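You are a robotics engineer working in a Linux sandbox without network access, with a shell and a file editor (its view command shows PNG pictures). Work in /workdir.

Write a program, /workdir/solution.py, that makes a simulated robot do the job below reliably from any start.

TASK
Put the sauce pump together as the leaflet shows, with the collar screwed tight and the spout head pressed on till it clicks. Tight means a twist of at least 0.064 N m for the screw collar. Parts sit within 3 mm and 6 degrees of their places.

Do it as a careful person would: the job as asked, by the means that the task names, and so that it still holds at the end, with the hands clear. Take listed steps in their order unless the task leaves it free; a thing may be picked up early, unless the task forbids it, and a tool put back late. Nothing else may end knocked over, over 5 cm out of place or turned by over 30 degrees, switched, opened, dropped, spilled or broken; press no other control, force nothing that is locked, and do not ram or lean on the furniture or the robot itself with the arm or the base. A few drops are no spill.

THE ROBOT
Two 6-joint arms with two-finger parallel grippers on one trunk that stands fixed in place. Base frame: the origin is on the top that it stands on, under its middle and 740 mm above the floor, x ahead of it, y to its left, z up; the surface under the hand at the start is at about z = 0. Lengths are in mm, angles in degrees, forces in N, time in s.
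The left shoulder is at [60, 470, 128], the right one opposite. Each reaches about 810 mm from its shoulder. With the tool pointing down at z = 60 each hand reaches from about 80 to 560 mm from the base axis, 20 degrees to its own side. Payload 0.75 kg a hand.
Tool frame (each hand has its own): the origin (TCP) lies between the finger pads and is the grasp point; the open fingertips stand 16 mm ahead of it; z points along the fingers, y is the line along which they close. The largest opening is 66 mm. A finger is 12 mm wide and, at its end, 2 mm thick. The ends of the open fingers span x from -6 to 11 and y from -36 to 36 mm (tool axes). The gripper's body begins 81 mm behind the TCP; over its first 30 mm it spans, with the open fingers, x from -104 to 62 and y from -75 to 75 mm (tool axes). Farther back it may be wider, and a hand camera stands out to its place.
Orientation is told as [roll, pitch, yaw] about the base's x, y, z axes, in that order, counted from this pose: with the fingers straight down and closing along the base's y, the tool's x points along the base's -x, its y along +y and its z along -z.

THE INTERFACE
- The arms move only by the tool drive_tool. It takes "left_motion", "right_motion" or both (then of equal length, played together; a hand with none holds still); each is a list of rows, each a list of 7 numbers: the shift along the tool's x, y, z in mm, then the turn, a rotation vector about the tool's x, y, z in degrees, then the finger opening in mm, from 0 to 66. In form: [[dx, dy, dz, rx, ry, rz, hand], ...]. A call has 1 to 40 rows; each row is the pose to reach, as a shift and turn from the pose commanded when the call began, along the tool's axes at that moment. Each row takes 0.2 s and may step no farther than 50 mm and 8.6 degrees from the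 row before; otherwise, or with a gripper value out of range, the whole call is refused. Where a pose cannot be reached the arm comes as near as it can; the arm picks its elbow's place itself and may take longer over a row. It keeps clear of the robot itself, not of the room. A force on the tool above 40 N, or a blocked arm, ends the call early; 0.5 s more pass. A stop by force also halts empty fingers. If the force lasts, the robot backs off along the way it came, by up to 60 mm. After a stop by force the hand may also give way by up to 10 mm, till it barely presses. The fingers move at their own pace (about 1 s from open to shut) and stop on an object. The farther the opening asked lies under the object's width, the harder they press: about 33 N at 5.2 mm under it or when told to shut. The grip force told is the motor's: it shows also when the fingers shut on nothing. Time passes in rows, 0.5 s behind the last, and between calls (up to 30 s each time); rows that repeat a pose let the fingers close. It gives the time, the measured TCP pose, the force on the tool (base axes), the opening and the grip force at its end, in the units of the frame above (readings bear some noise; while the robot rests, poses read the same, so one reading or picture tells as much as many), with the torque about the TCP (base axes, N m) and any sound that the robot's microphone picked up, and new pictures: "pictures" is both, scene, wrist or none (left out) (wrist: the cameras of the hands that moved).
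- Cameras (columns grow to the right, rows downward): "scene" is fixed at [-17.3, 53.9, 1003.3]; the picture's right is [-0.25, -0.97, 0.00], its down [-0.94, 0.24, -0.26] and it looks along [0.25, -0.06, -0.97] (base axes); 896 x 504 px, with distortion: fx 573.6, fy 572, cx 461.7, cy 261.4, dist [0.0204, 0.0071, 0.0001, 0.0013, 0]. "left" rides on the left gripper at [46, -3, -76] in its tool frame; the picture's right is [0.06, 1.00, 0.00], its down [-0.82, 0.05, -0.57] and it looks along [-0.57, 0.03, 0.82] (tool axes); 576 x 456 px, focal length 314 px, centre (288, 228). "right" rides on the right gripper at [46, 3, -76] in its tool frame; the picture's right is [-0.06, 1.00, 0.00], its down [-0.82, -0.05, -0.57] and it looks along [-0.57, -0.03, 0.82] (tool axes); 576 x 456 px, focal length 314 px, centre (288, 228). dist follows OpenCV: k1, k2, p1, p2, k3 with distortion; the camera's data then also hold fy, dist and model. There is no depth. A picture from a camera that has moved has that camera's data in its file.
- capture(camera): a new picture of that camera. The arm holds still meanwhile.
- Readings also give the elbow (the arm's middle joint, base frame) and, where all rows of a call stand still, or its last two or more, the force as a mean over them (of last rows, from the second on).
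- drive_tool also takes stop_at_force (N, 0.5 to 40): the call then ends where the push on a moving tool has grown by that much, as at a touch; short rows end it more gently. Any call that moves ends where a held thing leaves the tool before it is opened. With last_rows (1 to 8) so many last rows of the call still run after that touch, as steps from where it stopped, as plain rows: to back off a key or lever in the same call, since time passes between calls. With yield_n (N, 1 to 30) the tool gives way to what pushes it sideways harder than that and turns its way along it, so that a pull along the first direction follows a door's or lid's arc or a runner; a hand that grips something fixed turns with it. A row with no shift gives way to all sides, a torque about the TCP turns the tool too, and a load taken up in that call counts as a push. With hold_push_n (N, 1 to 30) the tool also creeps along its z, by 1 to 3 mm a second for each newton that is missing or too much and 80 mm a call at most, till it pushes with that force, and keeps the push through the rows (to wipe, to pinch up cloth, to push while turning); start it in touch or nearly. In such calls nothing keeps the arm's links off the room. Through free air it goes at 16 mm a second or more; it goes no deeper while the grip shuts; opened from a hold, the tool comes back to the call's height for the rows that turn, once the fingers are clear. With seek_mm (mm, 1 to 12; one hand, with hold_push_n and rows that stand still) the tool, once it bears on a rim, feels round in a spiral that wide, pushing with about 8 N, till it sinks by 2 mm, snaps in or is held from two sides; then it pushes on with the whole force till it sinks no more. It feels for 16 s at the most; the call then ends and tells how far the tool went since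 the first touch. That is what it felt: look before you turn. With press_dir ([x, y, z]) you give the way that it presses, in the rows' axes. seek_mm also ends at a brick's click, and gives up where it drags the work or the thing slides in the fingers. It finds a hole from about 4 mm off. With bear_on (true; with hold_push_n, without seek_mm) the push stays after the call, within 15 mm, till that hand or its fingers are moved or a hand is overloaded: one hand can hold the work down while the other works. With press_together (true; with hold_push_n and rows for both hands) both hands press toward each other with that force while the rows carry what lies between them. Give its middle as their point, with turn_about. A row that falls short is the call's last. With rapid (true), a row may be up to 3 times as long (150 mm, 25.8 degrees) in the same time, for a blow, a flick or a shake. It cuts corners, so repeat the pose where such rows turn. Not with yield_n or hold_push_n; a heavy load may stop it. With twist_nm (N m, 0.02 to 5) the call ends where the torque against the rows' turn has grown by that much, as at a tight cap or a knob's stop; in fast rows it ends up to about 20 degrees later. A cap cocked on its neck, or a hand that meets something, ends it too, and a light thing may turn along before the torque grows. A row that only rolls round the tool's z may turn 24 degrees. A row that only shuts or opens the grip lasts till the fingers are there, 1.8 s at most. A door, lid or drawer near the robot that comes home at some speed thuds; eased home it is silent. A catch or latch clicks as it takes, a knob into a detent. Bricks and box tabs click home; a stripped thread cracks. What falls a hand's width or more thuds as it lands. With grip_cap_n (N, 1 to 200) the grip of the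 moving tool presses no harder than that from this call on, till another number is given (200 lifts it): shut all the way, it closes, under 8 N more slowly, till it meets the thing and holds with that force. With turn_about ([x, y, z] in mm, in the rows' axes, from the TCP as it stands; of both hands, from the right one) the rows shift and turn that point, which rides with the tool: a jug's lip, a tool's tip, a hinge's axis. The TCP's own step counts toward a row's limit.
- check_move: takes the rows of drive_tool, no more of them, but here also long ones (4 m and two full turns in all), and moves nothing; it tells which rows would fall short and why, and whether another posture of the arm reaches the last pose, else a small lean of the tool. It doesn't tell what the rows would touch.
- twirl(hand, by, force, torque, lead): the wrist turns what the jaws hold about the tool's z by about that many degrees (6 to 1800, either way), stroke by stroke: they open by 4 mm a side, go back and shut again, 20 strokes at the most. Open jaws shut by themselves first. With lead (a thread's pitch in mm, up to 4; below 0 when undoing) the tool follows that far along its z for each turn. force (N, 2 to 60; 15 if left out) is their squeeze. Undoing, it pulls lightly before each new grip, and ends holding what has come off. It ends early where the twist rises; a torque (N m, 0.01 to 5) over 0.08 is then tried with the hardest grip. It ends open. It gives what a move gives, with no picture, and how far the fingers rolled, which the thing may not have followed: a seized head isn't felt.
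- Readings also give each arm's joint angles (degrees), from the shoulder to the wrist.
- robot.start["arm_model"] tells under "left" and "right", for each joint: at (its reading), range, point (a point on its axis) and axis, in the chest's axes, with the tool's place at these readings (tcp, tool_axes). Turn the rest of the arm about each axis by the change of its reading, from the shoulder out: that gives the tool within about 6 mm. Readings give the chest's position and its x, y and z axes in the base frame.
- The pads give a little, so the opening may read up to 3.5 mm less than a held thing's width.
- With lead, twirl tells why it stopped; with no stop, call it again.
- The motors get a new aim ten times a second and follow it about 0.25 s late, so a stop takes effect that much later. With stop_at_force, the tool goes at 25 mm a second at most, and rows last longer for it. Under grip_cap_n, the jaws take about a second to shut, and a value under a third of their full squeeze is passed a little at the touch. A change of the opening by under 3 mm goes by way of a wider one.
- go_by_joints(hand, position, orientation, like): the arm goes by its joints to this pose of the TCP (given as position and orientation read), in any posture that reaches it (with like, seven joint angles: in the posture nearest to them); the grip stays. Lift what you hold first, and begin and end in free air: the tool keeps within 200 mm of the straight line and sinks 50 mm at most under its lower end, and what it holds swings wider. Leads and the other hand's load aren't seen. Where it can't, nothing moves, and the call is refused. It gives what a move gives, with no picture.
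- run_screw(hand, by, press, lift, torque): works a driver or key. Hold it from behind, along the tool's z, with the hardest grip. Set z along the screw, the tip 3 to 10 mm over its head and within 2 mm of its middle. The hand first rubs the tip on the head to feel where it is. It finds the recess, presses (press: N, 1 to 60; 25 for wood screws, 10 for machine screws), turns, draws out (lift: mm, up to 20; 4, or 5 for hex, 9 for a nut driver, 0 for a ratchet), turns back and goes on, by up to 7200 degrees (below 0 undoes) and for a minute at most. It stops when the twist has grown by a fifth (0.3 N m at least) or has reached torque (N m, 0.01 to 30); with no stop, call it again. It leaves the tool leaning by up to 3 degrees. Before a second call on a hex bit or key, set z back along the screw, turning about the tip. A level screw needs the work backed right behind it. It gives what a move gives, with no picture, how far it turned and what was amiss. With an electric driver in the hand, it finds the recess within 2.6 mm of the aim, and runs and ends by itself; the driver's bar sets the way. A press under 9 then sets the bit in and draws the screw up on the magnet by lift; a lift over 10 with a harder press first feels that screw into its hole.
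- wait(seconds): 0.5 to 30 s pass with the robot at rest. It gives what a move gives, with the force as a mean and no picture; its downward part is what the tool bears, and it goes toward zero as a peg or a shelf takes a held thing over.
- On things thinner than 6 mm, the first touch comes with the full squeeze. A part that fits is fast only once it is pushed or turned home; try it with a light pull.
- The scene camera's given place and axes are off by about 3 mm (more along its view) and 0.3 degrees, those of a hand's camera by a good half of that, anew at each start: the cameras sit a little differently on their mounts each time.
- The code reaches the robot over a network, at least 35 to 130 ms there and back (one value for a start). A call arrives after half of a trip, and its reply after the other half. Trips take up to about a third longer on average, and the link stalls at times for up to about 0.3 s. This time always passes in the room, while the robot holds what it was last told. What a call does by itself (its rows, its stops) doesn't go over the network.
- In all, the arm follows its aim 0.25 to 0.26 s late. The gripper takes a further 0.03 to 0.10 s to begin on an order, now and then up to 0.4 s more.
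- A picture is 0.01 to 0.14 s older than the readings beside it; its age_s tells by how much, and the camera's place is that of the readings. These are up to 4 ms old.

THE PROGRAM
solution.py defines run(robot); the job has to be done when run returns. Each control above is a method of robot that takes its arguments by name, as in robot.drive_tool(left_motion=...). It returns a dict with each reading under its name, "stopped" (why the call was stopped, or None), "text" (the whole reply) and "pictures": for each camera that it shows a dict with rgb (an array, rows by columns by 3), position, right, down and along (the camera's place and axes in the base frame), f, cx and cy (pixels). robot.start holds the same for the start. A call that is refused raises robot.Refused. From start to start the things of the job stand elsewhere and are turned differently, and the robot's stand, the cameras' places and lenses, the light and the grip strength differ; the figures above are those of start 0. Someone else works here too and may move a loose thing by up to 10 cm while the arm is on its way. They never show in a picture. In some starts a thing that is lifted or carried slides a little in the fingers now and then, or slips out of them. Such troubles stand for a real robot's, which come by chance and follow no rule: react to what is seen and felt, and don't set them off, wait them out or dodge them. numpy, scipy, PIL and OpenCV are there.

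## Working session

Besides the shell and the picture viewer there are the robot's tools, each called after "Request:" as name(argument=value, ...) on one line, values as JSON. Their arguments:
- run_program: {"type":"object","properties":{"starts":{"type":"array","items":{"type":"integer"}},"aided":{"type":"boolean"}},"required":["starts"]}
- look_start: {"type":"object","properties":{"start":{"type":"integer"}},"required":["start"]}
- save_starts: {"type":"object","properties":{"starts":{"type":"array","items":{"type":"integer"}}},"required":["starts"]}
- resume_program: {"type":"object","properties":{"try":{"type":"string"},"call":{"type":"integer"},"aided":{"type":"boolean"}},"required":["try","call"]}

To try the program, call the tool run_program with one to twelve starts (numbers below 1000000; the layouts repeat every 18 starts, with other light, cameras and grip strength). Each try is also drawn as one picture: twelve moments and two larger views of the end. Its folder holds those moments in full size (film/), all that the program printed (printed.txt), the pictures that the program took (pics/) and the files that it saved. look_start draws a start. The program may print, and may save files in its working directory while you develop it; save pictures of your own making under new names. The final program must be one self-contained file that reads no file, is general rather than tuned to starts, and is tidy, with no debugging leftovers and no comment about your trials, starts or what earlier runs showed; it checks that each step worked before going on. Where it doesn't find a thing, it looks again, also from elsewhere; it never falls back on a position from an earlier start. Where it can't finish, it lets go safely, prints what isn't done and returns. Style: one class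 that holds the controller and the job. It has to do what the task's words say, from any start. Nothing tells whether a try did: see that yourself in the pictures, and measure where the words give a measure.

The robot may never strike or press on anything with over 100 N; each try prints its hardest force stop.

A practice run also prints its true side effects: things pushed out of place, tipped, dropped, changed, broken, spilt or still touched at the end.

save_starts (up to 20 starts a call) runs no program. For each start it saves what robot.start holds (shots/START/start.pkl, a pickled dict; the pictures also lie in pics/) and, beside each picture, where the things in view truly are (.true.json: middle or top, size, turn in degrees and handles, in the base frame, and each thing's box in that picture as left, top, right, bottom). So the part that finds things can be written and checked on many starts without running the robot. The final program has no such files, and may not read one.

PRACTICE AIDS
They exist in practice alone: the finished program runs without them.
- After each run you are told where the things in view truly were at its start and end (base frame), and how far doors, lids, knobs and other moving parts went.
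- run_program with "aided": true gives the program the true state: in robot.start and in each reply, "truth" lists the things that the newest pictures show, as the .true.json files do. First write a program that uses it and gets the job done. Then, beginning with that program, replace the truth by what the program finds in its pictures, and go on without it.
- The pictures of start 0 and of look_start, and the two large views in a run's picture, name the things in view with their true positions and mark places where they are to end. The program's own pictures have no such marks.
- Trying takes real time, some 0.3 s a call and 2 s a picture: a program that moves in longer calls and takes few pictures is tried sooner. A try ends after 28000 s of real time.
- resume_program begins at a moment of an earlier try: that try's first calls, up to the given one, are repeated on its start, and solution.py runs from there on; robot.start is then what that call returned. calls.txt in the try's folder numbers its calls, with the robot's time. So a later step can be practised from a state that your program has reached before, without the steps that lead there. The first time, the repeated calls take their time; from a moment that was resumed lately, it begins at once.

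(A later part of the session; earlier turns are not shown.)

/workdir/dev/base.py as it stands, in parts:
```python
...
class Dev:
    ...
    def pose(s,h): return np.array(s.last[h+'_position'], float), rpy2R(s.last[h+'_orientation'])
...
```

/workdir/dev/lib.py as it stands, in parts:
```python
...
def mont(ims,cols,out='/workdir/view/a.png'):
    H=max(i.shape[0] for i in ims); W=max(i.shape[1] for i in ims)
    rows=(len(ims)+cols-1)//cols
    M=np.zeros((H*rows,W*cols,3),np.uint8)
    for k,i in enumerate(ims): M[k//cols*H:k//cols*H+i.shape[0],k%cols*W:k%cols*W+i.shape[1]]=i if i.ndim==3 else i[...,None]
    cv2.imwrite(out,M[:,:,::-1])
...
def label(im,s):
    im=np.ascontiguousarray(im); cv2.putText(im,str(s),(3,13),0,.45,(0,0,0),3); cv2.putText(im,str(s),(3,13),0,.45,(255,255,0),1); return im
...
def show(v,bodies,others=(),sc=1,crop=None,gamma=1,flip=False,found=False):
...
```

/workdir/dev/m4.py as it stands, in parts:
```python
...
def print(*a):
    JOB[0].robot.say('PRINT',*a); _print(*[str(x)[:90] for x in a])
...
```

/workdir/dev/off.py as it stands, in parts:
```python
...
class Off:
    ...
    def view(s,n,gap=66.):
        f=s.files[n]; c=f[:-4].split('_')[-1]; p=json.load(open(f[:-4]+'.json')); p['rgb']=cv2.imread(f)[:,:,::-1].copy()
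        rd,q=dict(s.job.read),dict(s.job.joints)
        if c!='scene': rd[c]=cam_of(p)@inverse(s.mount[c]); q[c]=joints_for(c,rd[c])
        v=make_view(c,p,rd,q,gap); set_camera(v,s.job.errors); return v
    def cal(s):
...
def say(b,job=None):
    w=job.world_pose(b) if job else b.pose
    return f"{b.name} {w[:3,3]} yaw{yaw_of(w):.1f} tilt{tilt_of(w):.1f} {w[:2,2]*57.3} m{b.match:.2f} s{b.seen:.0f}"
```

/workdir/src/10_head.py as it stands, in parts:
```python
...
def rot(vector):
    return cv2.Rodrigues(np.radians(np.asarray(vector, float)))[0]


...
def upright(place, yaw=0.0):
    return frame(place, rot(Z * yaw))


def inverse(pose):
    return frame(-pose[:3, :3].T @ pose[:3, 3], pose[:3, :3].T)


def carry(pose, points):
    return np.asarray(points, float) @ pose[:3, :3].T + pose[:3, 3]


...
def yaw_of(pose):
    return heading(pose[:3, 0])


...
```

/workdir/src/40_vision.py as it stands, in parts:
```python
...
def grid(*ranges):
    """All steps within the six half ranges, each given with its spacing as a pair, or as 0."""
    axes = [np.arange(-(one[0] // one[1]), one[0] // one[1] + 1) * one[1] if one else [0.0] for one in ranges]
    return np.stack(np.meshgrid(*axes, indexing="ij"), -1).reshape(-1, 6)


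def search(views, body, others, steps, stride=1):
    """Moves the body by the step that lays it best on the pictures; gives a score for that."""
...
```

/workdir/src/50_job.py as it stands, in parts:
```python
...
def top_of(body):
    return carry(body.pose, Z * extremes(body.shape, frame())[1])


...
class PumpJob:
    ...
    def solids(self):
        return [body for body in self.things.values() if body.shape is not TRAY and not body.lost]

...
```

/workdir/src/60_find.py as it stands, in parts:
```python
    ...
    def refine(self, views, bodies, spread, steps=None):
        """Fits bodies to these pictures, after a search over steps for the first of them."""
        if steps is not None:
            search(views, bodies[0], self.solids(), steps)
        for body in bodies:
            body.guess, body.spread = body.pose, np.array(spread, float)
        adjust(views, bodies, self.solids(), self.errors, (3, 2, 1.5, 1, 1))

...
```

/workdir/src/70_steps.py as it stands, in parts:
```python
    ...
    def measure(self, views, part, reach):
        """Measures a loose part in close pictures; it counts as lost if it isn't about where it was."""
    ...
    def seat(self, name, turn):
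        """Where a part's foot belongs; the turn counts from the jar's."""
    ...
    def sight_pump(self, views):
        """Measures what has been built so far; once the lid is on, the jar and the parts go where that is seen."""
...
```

View /workdir/view/a.png

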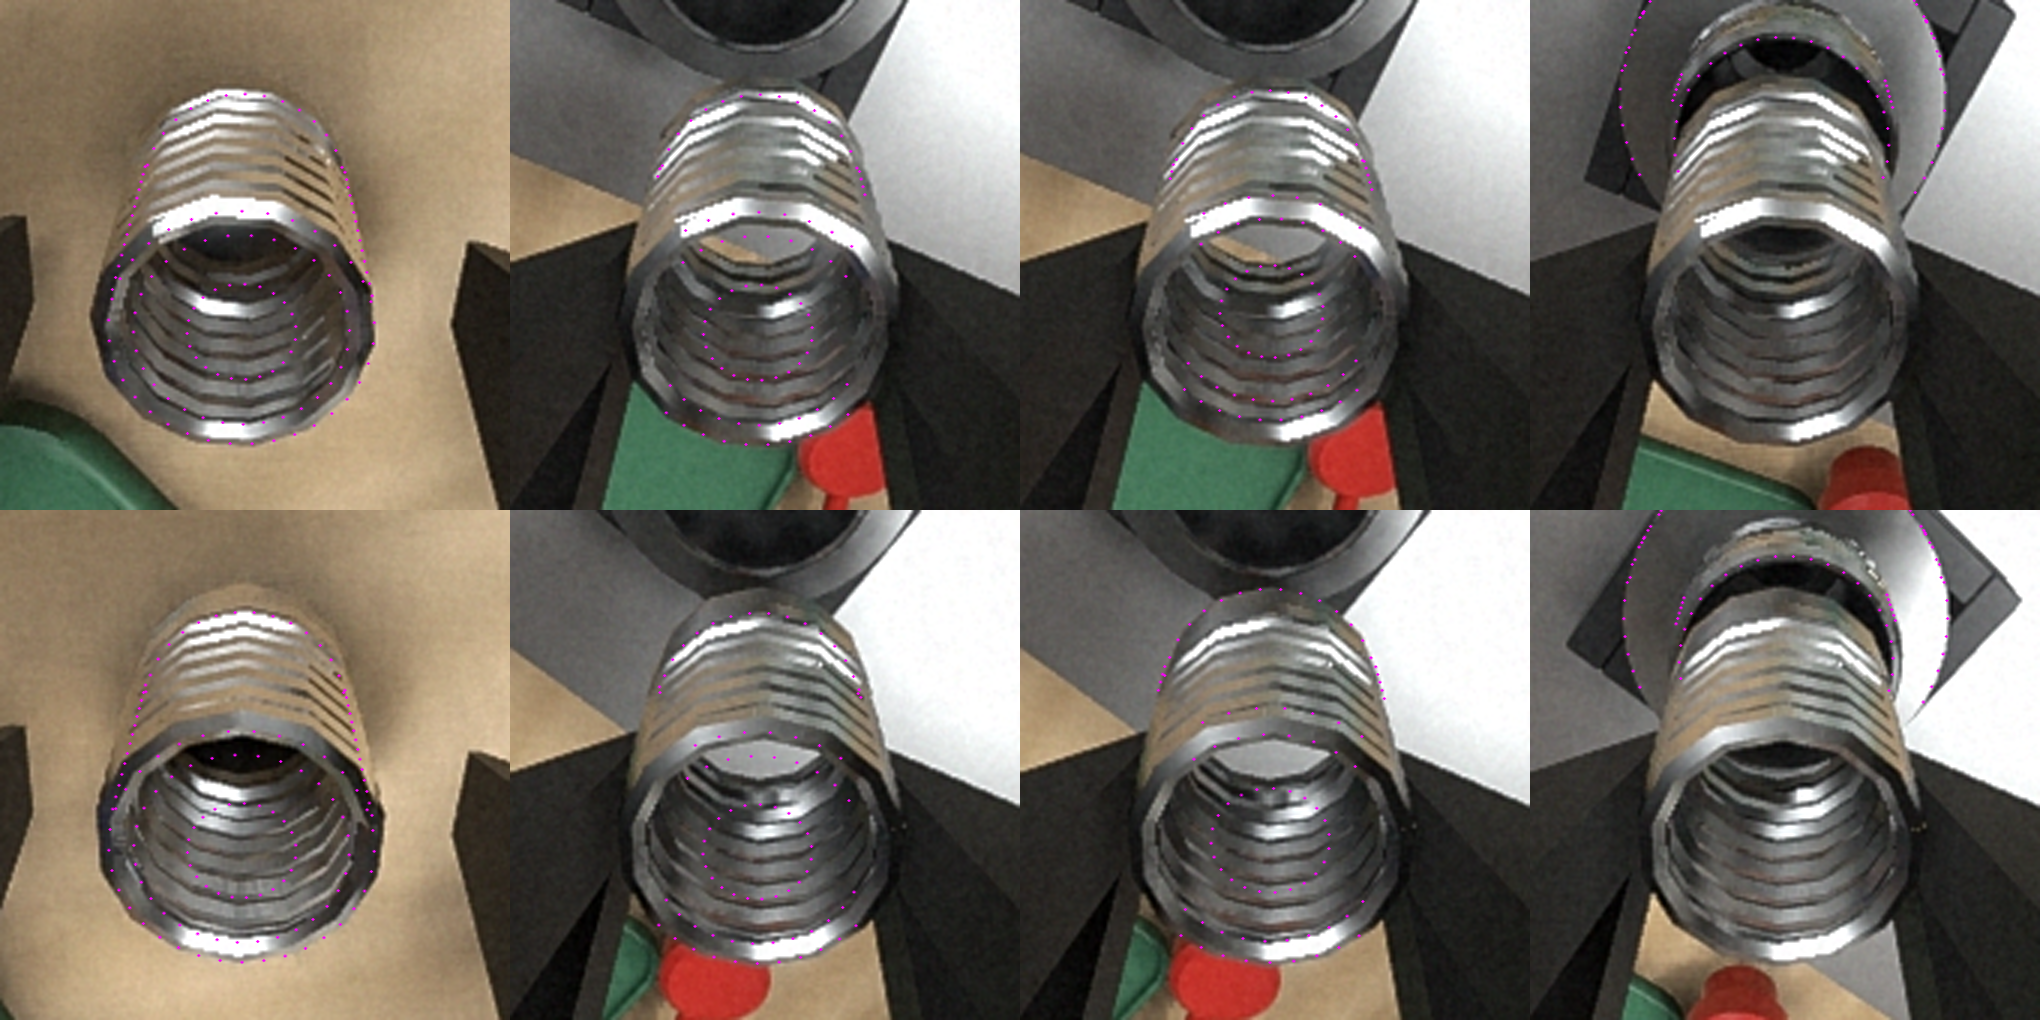

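```bash
cd /workdir && export OMP_NUM_THREADS=1 && cat > /tmp/a.py <<'E'
exec(open('/workdir/dev/off.py').read())
o=Off('032_start110'); job=o.cal(); T=job.things; sp=T['spring']
job.built=['jar','lid','barrel']; T['lid'].pose=job.seat('lid',0); T['barrel'].pose=job.seat('barrel',0)
tray=T['parts tray']; t0=tray.pose; print(say(tray))
for ns in ((390,),(393,),(409,),(390,393,409),(378,380,382,384,386)):
    V=[o.view(n,46.6 if n>388 else 66) for n in ns]; tray.pose=t0; job.refine(V,[tray],(.1,.1,.5,5,5,5)); print(ns,say(tray))
tray.pose=t0
for ns in ((390,393,409),(378,380,382,384,386),(591,593,595,610),(685,687,703)):
    V=[o.view(n,46.6 if n>388 else 66) for n in ns]
    sp.pose=upright([*o.view(ns[-1]).tools['left'][:2,3],0]) if ns[0]>388 else upright([120,-52,0])
    search(V,sp,job.solids(),grid(0,0,0,(10,1),(10,1),(7,1)));job.refine(V,[sp],(.1,.1,3,5,5,5)); print(ns,say(sp))
    for v in V:
        p=sp.pose; job.refine([v],[sp],(.1,.1,3,5,5,5)); print('    ',say(sp)); sp.pose=p
E
python /tmp/a.py; grep -h "pinch spring" -B1 -A2 runs/031_start{0,2,5,7,9,14}/dev.txt | grep "measure\|check_hold" | cut -c1-180 | head -24
```

```text
parts tray [ 248.6 -170.1   -0.7] yaw90.0 tilt0.4 [-0.1  0.4] m0.61 s1140
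(390,) parts tray [ 245.7 -170.     3.1] yaw90.1 tilt0.4 [-0.1  0.4] m0.61 s84
(393,) parts tray [ 244.6 -169.3    3.5] yaw90.1 tilt0.4 [-0.1  0.4] m0.56 s69
(409,) parts tray [ 248.5 -167.7    4.1] yaw90.2 tilt0.4 [-0.1  0.4] m0.50 s38
(390, 393, 409) parts tray [ 245.1 -169.     3.6] yaw90.1 tilt0.4 [-0.1  0.4] m0.58 s192
(378, 380, 382, 384, 386) parts tray [ 248.7 -170.7   -0.7] yaw90.0 tilt0.5 [-0.3  0.4] m0.66 s314
(390, 393, 409) spring [119.7 -52.6  -4.8] yaw-0.0 tilt0.0 [-0. -0.] m0.48 s250
     spring [119.4 -51.3  -2.8] yaw-0.0 tilt0.1 [-0.1  0. ] m0.53 s82
     spring [121.2 -52.3  -9.5] yaw-0.0 tilt0.0 [-0.  0.] m0.50 s84
     spring [119.7 -53.5  -6.5] yaw0.0 tilt0.0 [-0. -0.] m0.46 s84
(378, 380, 382, 384, 386) spring [118.5 -49.3  -3.1] yaw0.0 tilt0.0 [-0.  0.] m0.49 s375
     spring [118.8 -49.7 -12.9] yaw0.0 tilt0.1 [-0.  0.] m0.50 s63
     spring [119.3 -49.3  -1.3] yaw0.0 tilt0.1 [-0.1  0. ] m0.45 s77
     spring [119.4 -49.3  -1.7] yaw0.0 tilt0.1 [-0.1  0. ] m0.46 s77
     spring [119.3 -49.  -12. ] yaw0.0 tilt0.1 [-0.1  0. ] m0.48 s75
     spring [118.7 -50.   -0.9] yaw-0.0 tilt0.0 [-0.  0.] m0.57 s83
(591, 593, 595, 610) spring [131.9 -38.4  -5.5] yaw-0.0 tilt0.1 [0.1 0.1] m0.47 s333
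     spring [132.4 -37.3  -3.7] yaw0.0 tilt0.1 [0.  0.1] m0.46 s80
     spring [132.4 -36.9  -1.6] yaw0.0 tilt0.1 [0.1 0.1] m0.51 s84
     spring [131.4 -39.2  -7.2] yaw-0.0 tilt0.1 [0.1 0.1] m0.48 s85
     spring [131.8 -38.9  -6.4] yaw-0.0 tilt0.1 [0.1 0.1] m0.48 s84
(685, 687, 703) spring [133.  -40.3  -6.9] yaw-0.0 tilt0.0 [0. 0.] m0.47 s255
     spring [133.6 -40.1  -8.7] yaw-0.0 tilt0.1 [0.1 0. ] m0.49 s84
     spring [133.3 -40.5  -6.2] yaw-0.0 tilt0.1 [0. 0.] m0.48 s85
     spring [132.1 -40.2  -6.7] yaw-0.0 tilt0.1 [0.1 0.1] m0.42 s85
280   measure spring by [-0.  -0.  -0.   0.7 -0.1 -0.4] m0.48 s85 at [ 248.3 -115.7    3.6] yaw0 tilt0.0  spring:[249.0, -113.0, 22.0] z[4.0, 40.0] yaw57.0 tilt0
283   check_hold spring by [ 0.3 -0.8 -0.1  0.  -0.1  0.3] m0.54 s52 at [ 248.  -115.4   30.2] yaw0 tilt0.6 in [ 5.5 -0.1 25.4] spring:[249.0, -112.0, 49.0] z[31.0, 68.0] yaw57.0 t
283   check_hold spring by [ 0.3  1.7 -0.2  0.6 -0.1  0.4] m0.52 s54 at [ 248.2 -115.8   29.3] yaw0 tilt2.4 in [ 5.3 -0.1 26.4] spring:[249.0, -112.0, 49.0] z[31.0, 68.0] yaw57.0 t
313   measure spring by [-0.  -0.   0.   0.2 -0.3 -0.3] m0.47 s85 at [334.8  43.3  89.1] yaw0 tilt0.0  spring:[339.0, 43.0, 106.0] z[88.0, 124.0] yaw66.0 tilt0
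316   check_hold spring by [-0.5 -0.1 -0.   0.4 -0.  -0.1] m0.51 s47 at [337.2  46.6 114.6] yaw0 tilt1.0 in [ 2.4 -0.  24.8] spring:[340.0, 46.0, 131.0] z[113.0, 150.0] yaw66.0 til
316   check_hold spring by [-0.4 -0.3 -0.  -0.  -0.1  0.5] m0.51 s47 at [337.1  46.7 115. ] yaw0 tilt0.9 in [ 2.6 -0.1 24.4] spring:[340.0, 46.0, 131.0] z[113.0, 150.0] yaw66.0 til
257   measure spring by [ 0.  -0.   0.   0.   1.5 -0.4] m0.44 s87 at [ 430.5 -241.2   -0.4] yaw0 tilt0.0  spring:[431.0, -240.0, 18.0] z[0.0, 36.0] yaw-174.0 tilt0
260   check_hold spring by [ 0.2 -0.3 -0.1 -0.1 -0.3  0.5] m0.49 s55 at [ 429.3 -243.2   28.3] yaw-0 tilt0.4 in [ 9.2 -0.3 31.8] spring:[431.0, -242.0, 47.0] z[29.0, 66.0] yaw-175.
260   check_hold spring by [ 0.5  1.1 -0.2  0.3 -0.3  1. ] m0.57 s55 at [ 428.4 -243.9   30.6] yaw-0 tilt1.4 in [ 9.9 -0.3 29.3] spring:[431.0, -242.0, 47.0] z[29.0, 66.0] yaw-175.
297   measure spring by [-0.  -0.   0.  -0.5  1.2 -0.8] m0.46 s87 at [ 430.7 -239.9   -0.8] yaw-0 tilt0.0  spring:[430.0, -239.0, 18.0] z[0.0, 36.0] yaw-175.0 tilt0
300   check_hold spring by [ 0.1 -0.2 -0.  -0.  -0.2 -0.2] m0.50 s56 at [ 429.7 -240.9   28.8] yaw0 tilt0.3 in [10.  -0.2 31.3] spring:[431.0, -240.0, 48.0] z[30.0, 66.0] yaw-175.0
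300   check_hold spring by [ 0.1 -0.2 -0.  -0.  -0.2 -0.2] m0.50 s56 at [ 429.7 -240.9   28.8] yaw0 tilt0.3 in [10.  -0.2 31.3] spring:[431.0, -240.0, 48.0] z[30.0, 66.0] yaw-175.0
273   measure spring by [-0.   0.   0.  -0.8  1.7  1.4] m0.54 s84 at [ 390.2 -143.2    5.4] yaw0 tilt0.0  spring:[394.0, -137.0, 22.0] z[4.0, 40.0] yaw115.0 tilt0
276   check_hold spring by [-0.6 -1.1  0.  -0.1  0.   1.1] m0.46 s51 at [ 388.7 -140.7   33.7] yaw0 tilt1.3 in [ 5.7  0.  32. ] spring:[393.0, -135.0, 52.0] z[34.0, 70.0] yaw115.0 
276   check_hold spring by [-0.4  0.6  0.   0.  -0.   0.6] m0.51 s51 at [ 389.  -140.5   32.2] yaw0 tilt1.1 in [ 5.4 -0.  33.5] spring:[393.0, -135.0, 52.0] z[34.0, 70.0] yaw115.0 
324   measure spring by [-0.1 -0.  -0.  -1.8 -0.3  0.9] m0.47 s84 at [ 94.7 -66.4   0.9] yaw0 tilt0.1  spring:[98.0, -60.0, 18.0] z[0.0, 36.0] yaw117.0 tilt0
327   check_hold spring by [-0.2 -0.1  0.   0.7  0.  -0.7] m0.54 s54 at [ 94.8 -66.8  29.5] yaw-0 tilt0.4 in [ 7.4  0.  34.4] spring:[99.0, -62.0, 46.0] z[28.0, 64.0] yaw117.0 tilt
327   check_hold spring by [-0.1 -0.3  0.   0.5  0.1 -0.8] m0.59 s54 at [ 94.7 -66.6  30.5] yaw-0 tilt0.5 in [ 7.7  0.1 33.3] spring:[99.0, -62.0, 46.0] z[28.0, 64.0] yaw117.0 tilt
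285   measure spring by [-0.   0.   0.  -0.8  0.1  0.8] m0.57 s82 at [ 277.1 -273.7    0.8] yaw0 tilt0.0  spring:[279.0, -272.0, 18.0] z[0.0, 36.0] yaw48.0 tilt0
288   check_hold spring by [-0.   0.5  0.   0.4 -0.1 -0.5] m0.59 s52 at [ 276.5 -273.7   32.5] yaw-0 tilt0.9 in [ 7.3 -0.1 29.9] spring:[279.0, -273.0, 49.0] z[31.0, 68.0] yaw48.0 
292   check_hold spring by [-0.3  1.   0.   0.3 -0.2  0.7] m0.55 s52 at [130.7  40.1  15.6] yaw120 tilt0.9 in [ 7.2 -0.2 31.2] spring:[132.0, 41.0, 34.0] z[16.0, 52.0] yaw168.0 til
320   measure spring by [-0.1  0.  -0.  -0.6  0.   1.5] m0.44 s84 at [130.4  39.4   1.5] yaw120 tilt0.1  spring:[132.0, 40.0, 18.0] z[0.0, 36.0] yaw162.0 tilt0
323   check_hold spring by [-0.6 -0.   0.   0.6 -0.1 -0.7] m0.52 s47 at [130.   40.2  29.9] yaw120 tilt1.4 in [ 5.8 -0.1 28.5] spring:[131.0, 40.0, 46.0] z[28.0, 64.0] yaw164.0 til
323   check_hold spring by [-0.6 -0.1  0.   0.2 -0.1  0.1] m0.52 s47 at [129.9  40.2  30.1] yaw120 tilt1.4 in [ 5.9 -0.1 28.3] spring:[131.0, 40.0, 46.0] z[28.0, 64.0] yaw164.0 til
```

```bash
cd /workdir && export OMP_NUM_THREADS=1 && cat > /tmp/a.py <<'E'
exec(open('/workdir/dev/off.py').read())
ims=[]
for run,ns in (('032_start110',(274,288,291,295,297,318,342,350)),):
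    o=Off(run); job=o.cal(); T=job.things; sp=T['spring']
    job.built=['jar','lid','barrel']; T['lid'].pose=job.seat('lid',0); T['barrel'].pose=job.seat('barrel',0)
    job.sight_pump([o.view(n) for n in (221,224)])
    for n,r in ((271,25),(274,6),(288,2)):
        v=o.view(n,46.6); job.measure([v],sp,r); print(n,say(sp),(inverse(v.tools['right'])@sp.pose)[:3,3])
        if n>271: ims.append(label(show(v,[sp],sc=3,crop=((288,170),170)),n))
    sp.pose=inverse(v.tools['right'])@sp.pose; sp.hand='right'; sp.width=24.6; sp.pose[1,3]=0
    for n in ns[2:]:
        v=o.view(n,23.6); b=sp.pose
        if 291<n<350: job.sight_pump([v]); print(n,rot(-Z*yaw_of(v.tools['right']))@((v.tools['right']@b)[:3,3]-top_of(T['barrel'])),top_of(T['barrel']))
        ims.append(label(show(v,[sp,T['barrel']],job.solids(),sc=3,crop=((288,170),170)),n))
mont(ims,4)
for r in ('032_start103','032_start100'):
    o=Off(r); job=o.cal(); print(r)
    for n in o.files:
        if (54<n<200 or 260<n<560) if r[-1]=='3' else 230<n<400:
            v=o.view(n); print(n,v.name[0],*v.tools[v.name][:3,3].round().astype(int),end='; ')
    print()
E
python /tmp/a.py
```

```text
271 spring [ 428.7 -242.8   -0.1] yaw0.0 tilt0.0 [0. 0.] m0.47 s87 [ 7.  -0.5 80. ]
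274 spring [ 429.5 -242.1   -0.9] yaw0.0 tilt0.0 [ 0. -0.] m0.45 s87 [ 8.   0.3 53.1]
288 spring [ 429.  -239.4   -0.7] yaw0.0 tilt0.0 [-0. -0.] m0.46 s85 [10.3  1.3 32. ]
295 [-0.7 -0.8 23.9] [296.5  60.8 125.9]
297 [-1.   0.2 14.6] [296.4  60.  125.8]
318 [-0.5  0.2  8.2] [296.5  60.2 125.6]
342 [-1.6 -0.2 -2.8] [295.6  58.6 125.6]
032_start103Traceback (most recent call last):
  File "/tmp/a.py", line 20, in <module>
    v=o.view(n); print(n,v.name[0],*v.tools[v.name][:3,3].round().astype(int),end='; ')
                                    ~~~~~~~^^^^^^^^
KeyError: 'scene'
```

View /workdir/view/a.png

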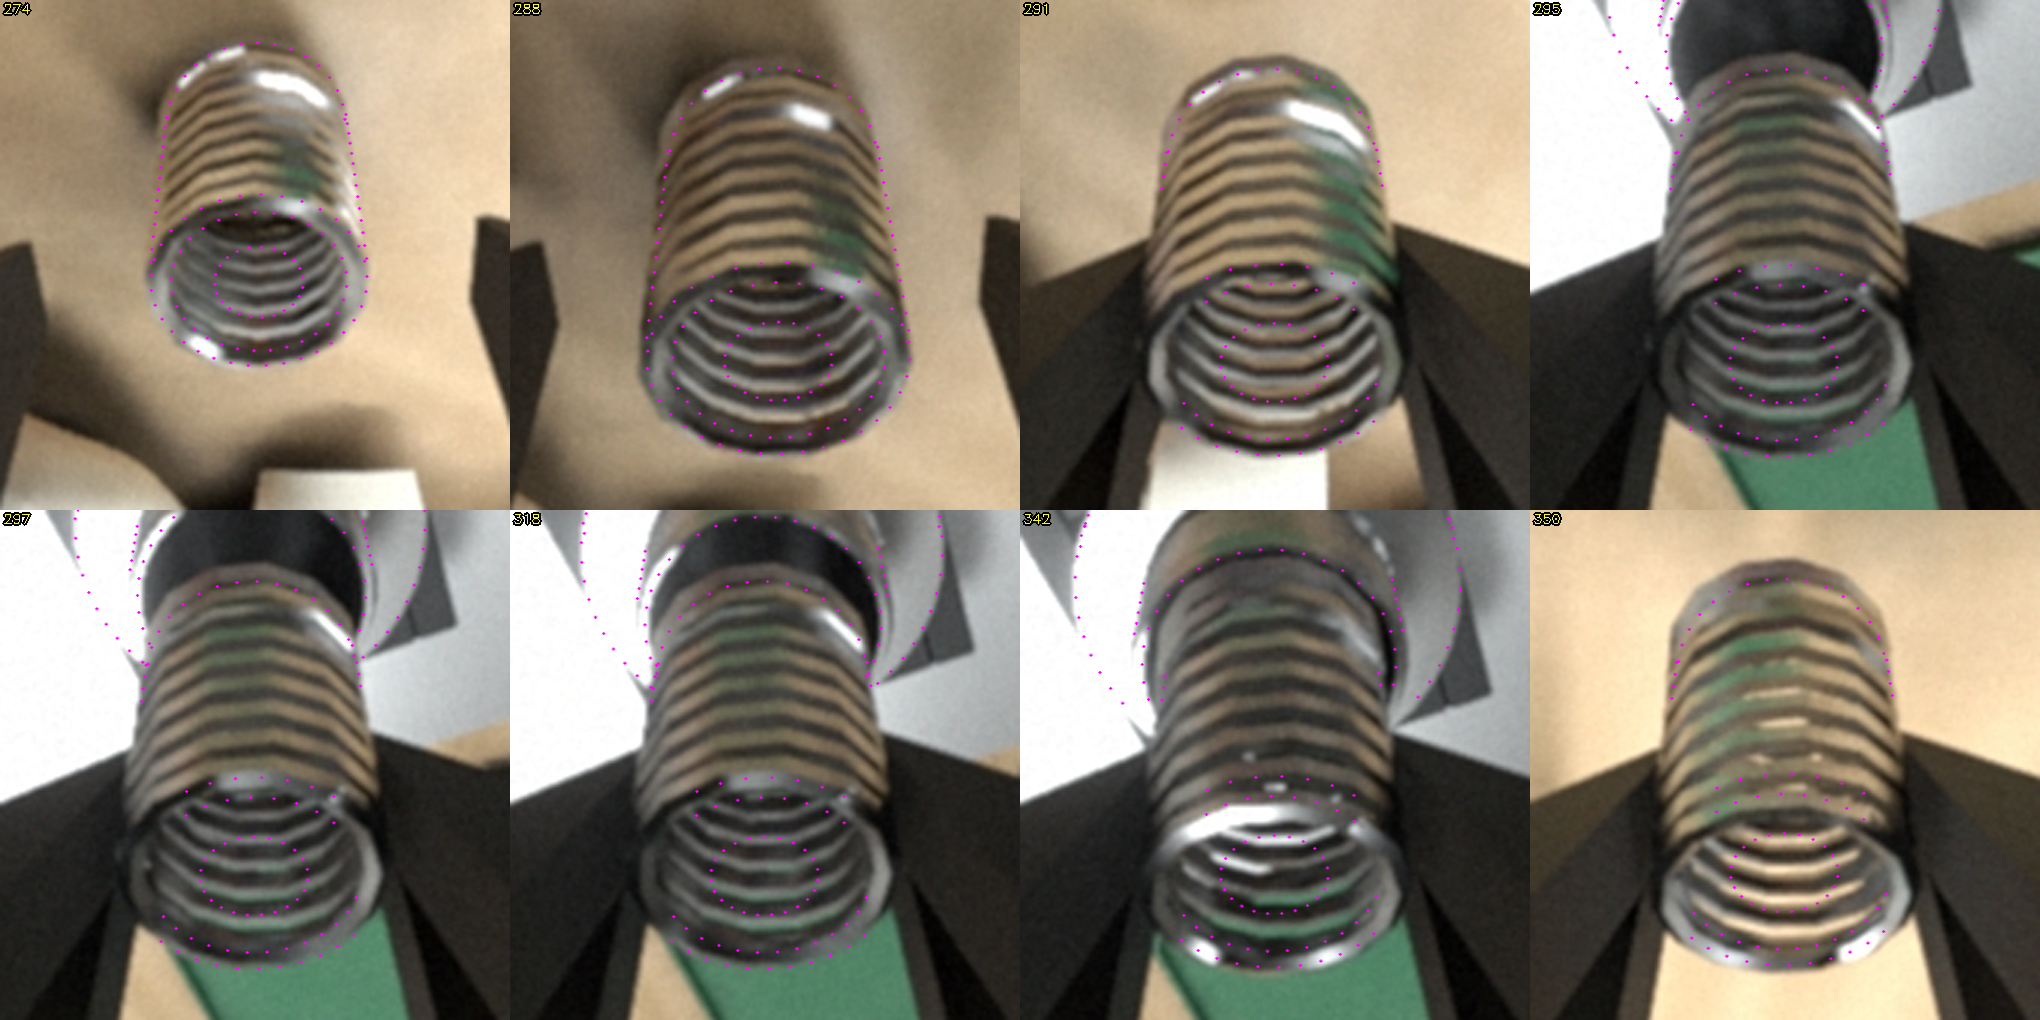

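```bash
cd /workdir && export OMP_NUM_THREADS=1 && grep -h "is_seated lid" runs/02[5-9]*/dev.txt runs/03[01]*/dev.txt | sed 's/.* at \[\(.*\)\] yaw\S* tilt\(\S*\) .*lid:\[\(.*\)\] z.*/\1 \2 \3/' | awk '{print $3,$4,$7}' | sort -n | tr '\n' ';'; echo; grep -h "sight_pump jar" runs/02[5-9]*/dev.txt runs/03[01]*/dev.txt | sed 's/.*by \[\([^]]*\)\] m\(\S*\) s\(\S*\).*/\1 \2 \3/' | awk '{printf "%.1f,%.1f,%s,%s ", sqrt($4*$4+$5*$5),$6,$7,$8}' | cut -c1-1800; cat > /tmp/a.py <<'E'
exec(open('/workdir/dev/off.py').read())
for r in ('032_start103','032_start100'):
    o=Off(r); job=o.cal(); print('\n',r)
    for n in o.files:
        if (100<n<200 or 280<n<600) if r[-1]=='3' else 230<n<400:
            v=o.view(n); print(n,v.name[0],*v.tools[v.name][:3,3].round().astype(int),end='; ')
E
python /tmp/a.py
```

```text
76.5 0.3 92.0;76.6 0.2 92.0;76.6 0.2 92.0;76.6 0.2 92.0;76.8 0.1 92.0;76.8 0.1 92.0;76.9 0.2 92.0;77. 0.2 92.0;77.1 0.0 92.0;77.1 0.1 92.0;77.1 0.1 92.0;77.1 0.1 92.0;77.1 0.2 92.0;77.1 0.2 92.0;77.1 0.2 92.0;77.1 0.2 92.0;77.2 0.1 92.0;77.2 0.1 92.0;77.2 0.1 92.0;77.2 0.2 92.0;77.2 0.2 92.0;77.2 0.2 92.0;77.2 0.2 92.0;77.2 0.2 92.0;77.2 0.3 92.0;77.3 0.0 92.0;77.3 0.1 92.0;77.3 0.1 92.0;77.3 0.1 92.0;77.3 0.1 92.0;77.4 0.1 92.0;77.4 0.1 92.0;77.4 0.1 92.0;77.4 0.2 92.0;77.4 0.2 92.0;77.4 0.2 92.0;77.4 0.3 92.0;77.5 0.3 92.0;77.6 0.2 92.0;77.6 0.3 92.0;77.7 0.5 92.0;77.8 0.3 92.0;77.8 0.4 92.0;77.8 0.5 92.0;77.8 0.5 92.0;
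1.2,0.2,0.55,57 0.2,0.1,0.55,57 0.9,-0.4,0.43,62 0.5,-0.3,0.43,63 2.1,0.1,0.61,70 0.1,0.1,0.61,70 1.4,0.2,0.61,70 0.4,0.2,0.62,69 1.6,0.0,0.62,71 0.1,0.0,0.62,71 0.9,-0.3,0.55,57 0.5,-0.1,0.47,66 1.4,-0.3,0.38,53 1.2,-0.4,0.38,53 0.6,-0.1,0.56,51 0.0,-0.0,0.47,62 0.3,0.5,0.58,55 0.5,0.3,0.58,55 0.8,0.2,0.55,55 0.1,0.1,0.55,55 1.3,0.1,0.52,57 0.3,0.0,0.52,58 0.1,0.6,0.53,57 1.0,0.5,0.52,58 1.1,0.3,0.56,55 0.1,0.0,0.47,66 1.0,0.4,0.43,60 0.4,0.2,0.43,61 0.7,0.1,0.61,73 0.1,0.0,0.62,73 1.1,-0.2,0.54,55 0.4,-0.2,0.54,55 0.7,0.3,0.57,70 0.1,0.1,0.57,70 0.9,0.5,0.57,84 0.6,0.4,0.57,84 0.5,-0.2,0.42,63 0.1,-0.1,0.36,75 0.6,-0.3,0.56,68 0.2,-0.1,0.51,75 0.9,0.1,0.56,59 0.2,0.1,0.56,59 0.6,0.2,0.51,71 0.4,0.2,0.51,71 0.9,0.2,0.44,59 0.1,0.1,0.44,59 0.8,-0.2,0.50,58 0.1,-0.1,0.50,58 0.5,0.4,0.52,63 0.2,0.1,0.52,63 0.3,-0.0,0.54,52 0.1,0.0,0.54,52 1.5,0.1,0.63,66 0.1,0.1,0.62,67 1.5,0.1,0.68,67 0.1,0.1,0.68,67 0.7,0.2,0.53,73 0.1,0.1,0.53,73 1.1,0.2,0.60,72 0.2,0.1,0.60,72 0.6,-0.5,0.51,55 0.6,-0.3,0.53,55 1.4,0.0,0.57,55 0.1,-0.0,0.57,55 1.2,0.6,0.57,52 0.4,0.3,0.57,52 0.5,0.3,0.56,68 0.1,0.1,0.56,68 13.2,-0.4,0.12,64 2.9,1.2,0.55,76 2.7,1.4,0.58,76 0.9,-0.0,0.48,55 0.4,-0.2,0.48,55 1.2,-0.5,0.45,55 0.3,-0.2,0.45,55 0.1,0.0,0.62,71 0.3,0.1,0.62,71 2.5,0.1,0.63,69 0.0,0.0,0.63,69 0.5,0.2,0.52,74 0.5,0.3,0.52,74 2.4,0.2,0.46,62 0.8,-0.1,0.47,62 1.3,0.1,0.61,71 0.2,0.1,0.62,71 1.8,0.0,0.62,70 0.1,0.0,0.62,70 1.3,-0.1,0.40,55 0.4,0.1,0.40,55 0.7,0.5,0.57,55 0.2,0.2,0.57,55 

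 032_start103
107 l 260 157 187; 109 l 179 116 187; 112 l 400 115 141; 114 l 286 34 141; 117 l 380 26 153; 119 l 380 26 128; 122 l 380 27 103; 129 l 434 110 202; 131 l 320 108 203; 134 l 281 1 204; 136 l 398 118 136; 139 l 285 35 138; 141 l 375 25 151; 143 l 376 26 126; 148 l 375 26 105; 151 l 376 25 134; 154 l 257 75 231; 157 l 241 96 222; 281 l 312 -53 55; 296 l 312 -57 30; 299 l 309 -58 56; 303 l 253 79 175; 305 l 237 99 167; 321 l 236 99 160; 338 l 236 99 161; 354 l 237 97 160; 369 l 235 100 160; 381 l 238 97 160; 400 l 234 100 160; 415 l 235 98 162; 431 l 237 99 161; 447 l 235 96 159; 462 l 238 100 161; 477 l 238 99 163; 488 l 235 99 163; 497 l 372 11 42; 509 l 378 17 60; 511 l 373 5 66; 514 l 377 5 53; 529 l 376 4 31; 532 l 373 3 58; 535 l 261 76 182; 537 l 242 93 176; 563 l 243 73 167; 565 l 245 74 166; 567 l 391 190 124; 569 l 390 190 100; 573 l 391 190 78; 576 l 391 189 107; 579 l 249 72 225; 582 l 239 96 218; 
 032_start100
246 l 264 78 170; 249 l 265 77 173; 253 r 449 -246 81; 257 r 408 -219 224; 259 r 404 -275 224; 261 r 455 -299 225; 264 r 370 -302 135; 266 r 402 -379 133; 268 r 418 -325 75; 270 r 419 -325 52; 284 r 418 -323 30; 287 r 418 -322 59; 291 r 134 -16 44; 302 r 133 -16 68; 306 l 128 -24 78; 309 l 129 -23 52; 325 l 128 -20 27; 328 l 127 -19 56; 332 l 258 89 172; 334 l 243 110 167; 360 l 251 69 171; 362 l 252 71 170; 366 r 402 -95 124; 370 r 407 -99 102; 377 r 405 -99 81; 380 r 404 -99 109; 384 r 132 -20 93; 395 r 131 -19 115; 398 l 130 -24 121; 
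```

```bash
cd /workdir && export OMP_NUM_THREADS=1 && cat > /tmp/a.py <<'E'
exec(open('/workdir/dev/off.py').read())
ims=[]
o=Off('032_start103'); job=o.cal(); T=job.things; sp=T['spring']; b=T['barrel']
print(job.errors['left'],say(b))
job.built=['jar','lid']; T['lid'].pose=job.seat('lid',0)
job.measure([o.view(112),o.view(114)],b,25); print(say(b))
for n,r in ((117,25),(119,6),(122,2),(141,25),(143,6),(148,2)):
    v=o.view(n,53); job.measure([v],b,r); print(n,say(b),(inverse(v.tools['left'])@top_of(b).tolist().__add__([1]))[:3] if 0 else carry(inverse(v.tools['left']),top_of(b)))
    if n in (119,122,148): ims.append(label(show(v,[b],sc=2,crop=((288,170),250)),n))
job.built=['jar','lid','barrel']; T['barrel'].pose=job.seat('barrel',0)
job.sight_pump([o.view(n) for n in (303,305)])
ns=[n for n in o.files if 270<n<297]; print(ns)
for n,r in zip(ns[-3:],(25,6,2)):
    v=o.view(n,46.6); job.measure([v],sp,r); print(n,say(sp),(inverse(v.tools['left'])@sp.pose)[:3,3])
ims.append(label(show(v,[sp],sc=3,crop=((288,170),166)),n))
sp.pose=inverse(v.tools['left'])@sp.pose; sp.hand='left'; sp.width=24.6; sp.pose[1,3]=0
for n in (305,321,338,447):
    v=o.view(n,23.6); p=sp.pose
    job.sight_pump([v]); print(n,rot(-Z*yaw_of(v.tools['left']))@((v.tools['left']@p)[:3,3]-top_of(T['barrel'])),top_of(T['barrel']))
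    ims.append(label(show(v,[sp,T['barrel']],job.solids(),sc=3,crop=((288,170),166)),n))
mont(ims,4)
E
python /tmp/a.py
```

```text
[ 0.7  0.6  0.2 -2.   0.8  2.5 -0.   0.   0.   0.  -0.6  6.  -1.7  1.3  0.  -0.1 -0.1  0.1  0.2 -0.4] barrel [375.9  27.7   0. ] yaw-0.0 tilt0.0 [0. 0.] m0.58 s1281
barrel [375.5  27.2   0.4] yaw-0.0 tilt0.0 [ 0. -0.] m0.54 s345
117 barrel [375.5  27.4   1.2] yaw-0.0 tilt0.0 [-0. -0.] m0.66 s121 [ 4.7  0.  49.6]
119 barrel [375.5  27.6   1.1] yaw-0.0 tilt0.0 [-0. -0.] m0.67 s120 [ 4.6  0.7 24.5]
122 barrel [375.6  27.4   1.4] yaw-0.0 tilt0.0 [-0. -0.] m0.62 s107 [ 4.4 -0.8 -0.3]
141 barrel [374.7  29.2   0.9] yaw-0.0 tilt0.0 [0. 0.] m0.65 s121 [ 4.2  0.4 47.7]
143 barrel [374.6  29.3   1.1] yaw-0.0 tilt0.0 [0. 0.] m0.62 s118 [ 3.6 -0.5 22.2]
148 barrel [374.6  29.6   1.5] yaw-0.0 tilt0.0 [0. 0.] m0.58 s113 [ 3.9 -0.   1.2]
[272, 275, 278, 281, 296]
278 spring [311.8 -54.4   2.6] yaw-0.0 tilt0.1 [0.  0.1] m0.51 s87 [ 6.4 -1.4 75.8]
281 spring [312.1 -55.2   2.8] yaw-0.0 tilt0.0 [0. 0.] m0.54 s87 [ 8.5  0.5 51.6]
296 spring [313.4 -57.8   3.6] yaw-0.0 tilt0.0 [ 0. -0.] m0.47 s85 [ 4.   1.  26.2]
305 [-0.3 -0.6 14.4] [237.3  97.4 126.4]
321 [0.2 0.6 7.4] [237.4  97.6 126.4]
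338 [0.  0.4 7.9] [237.5  97.5 126.4]
447 [-1.2  2.8  5.8] [237.2  97.5 126.5]
```

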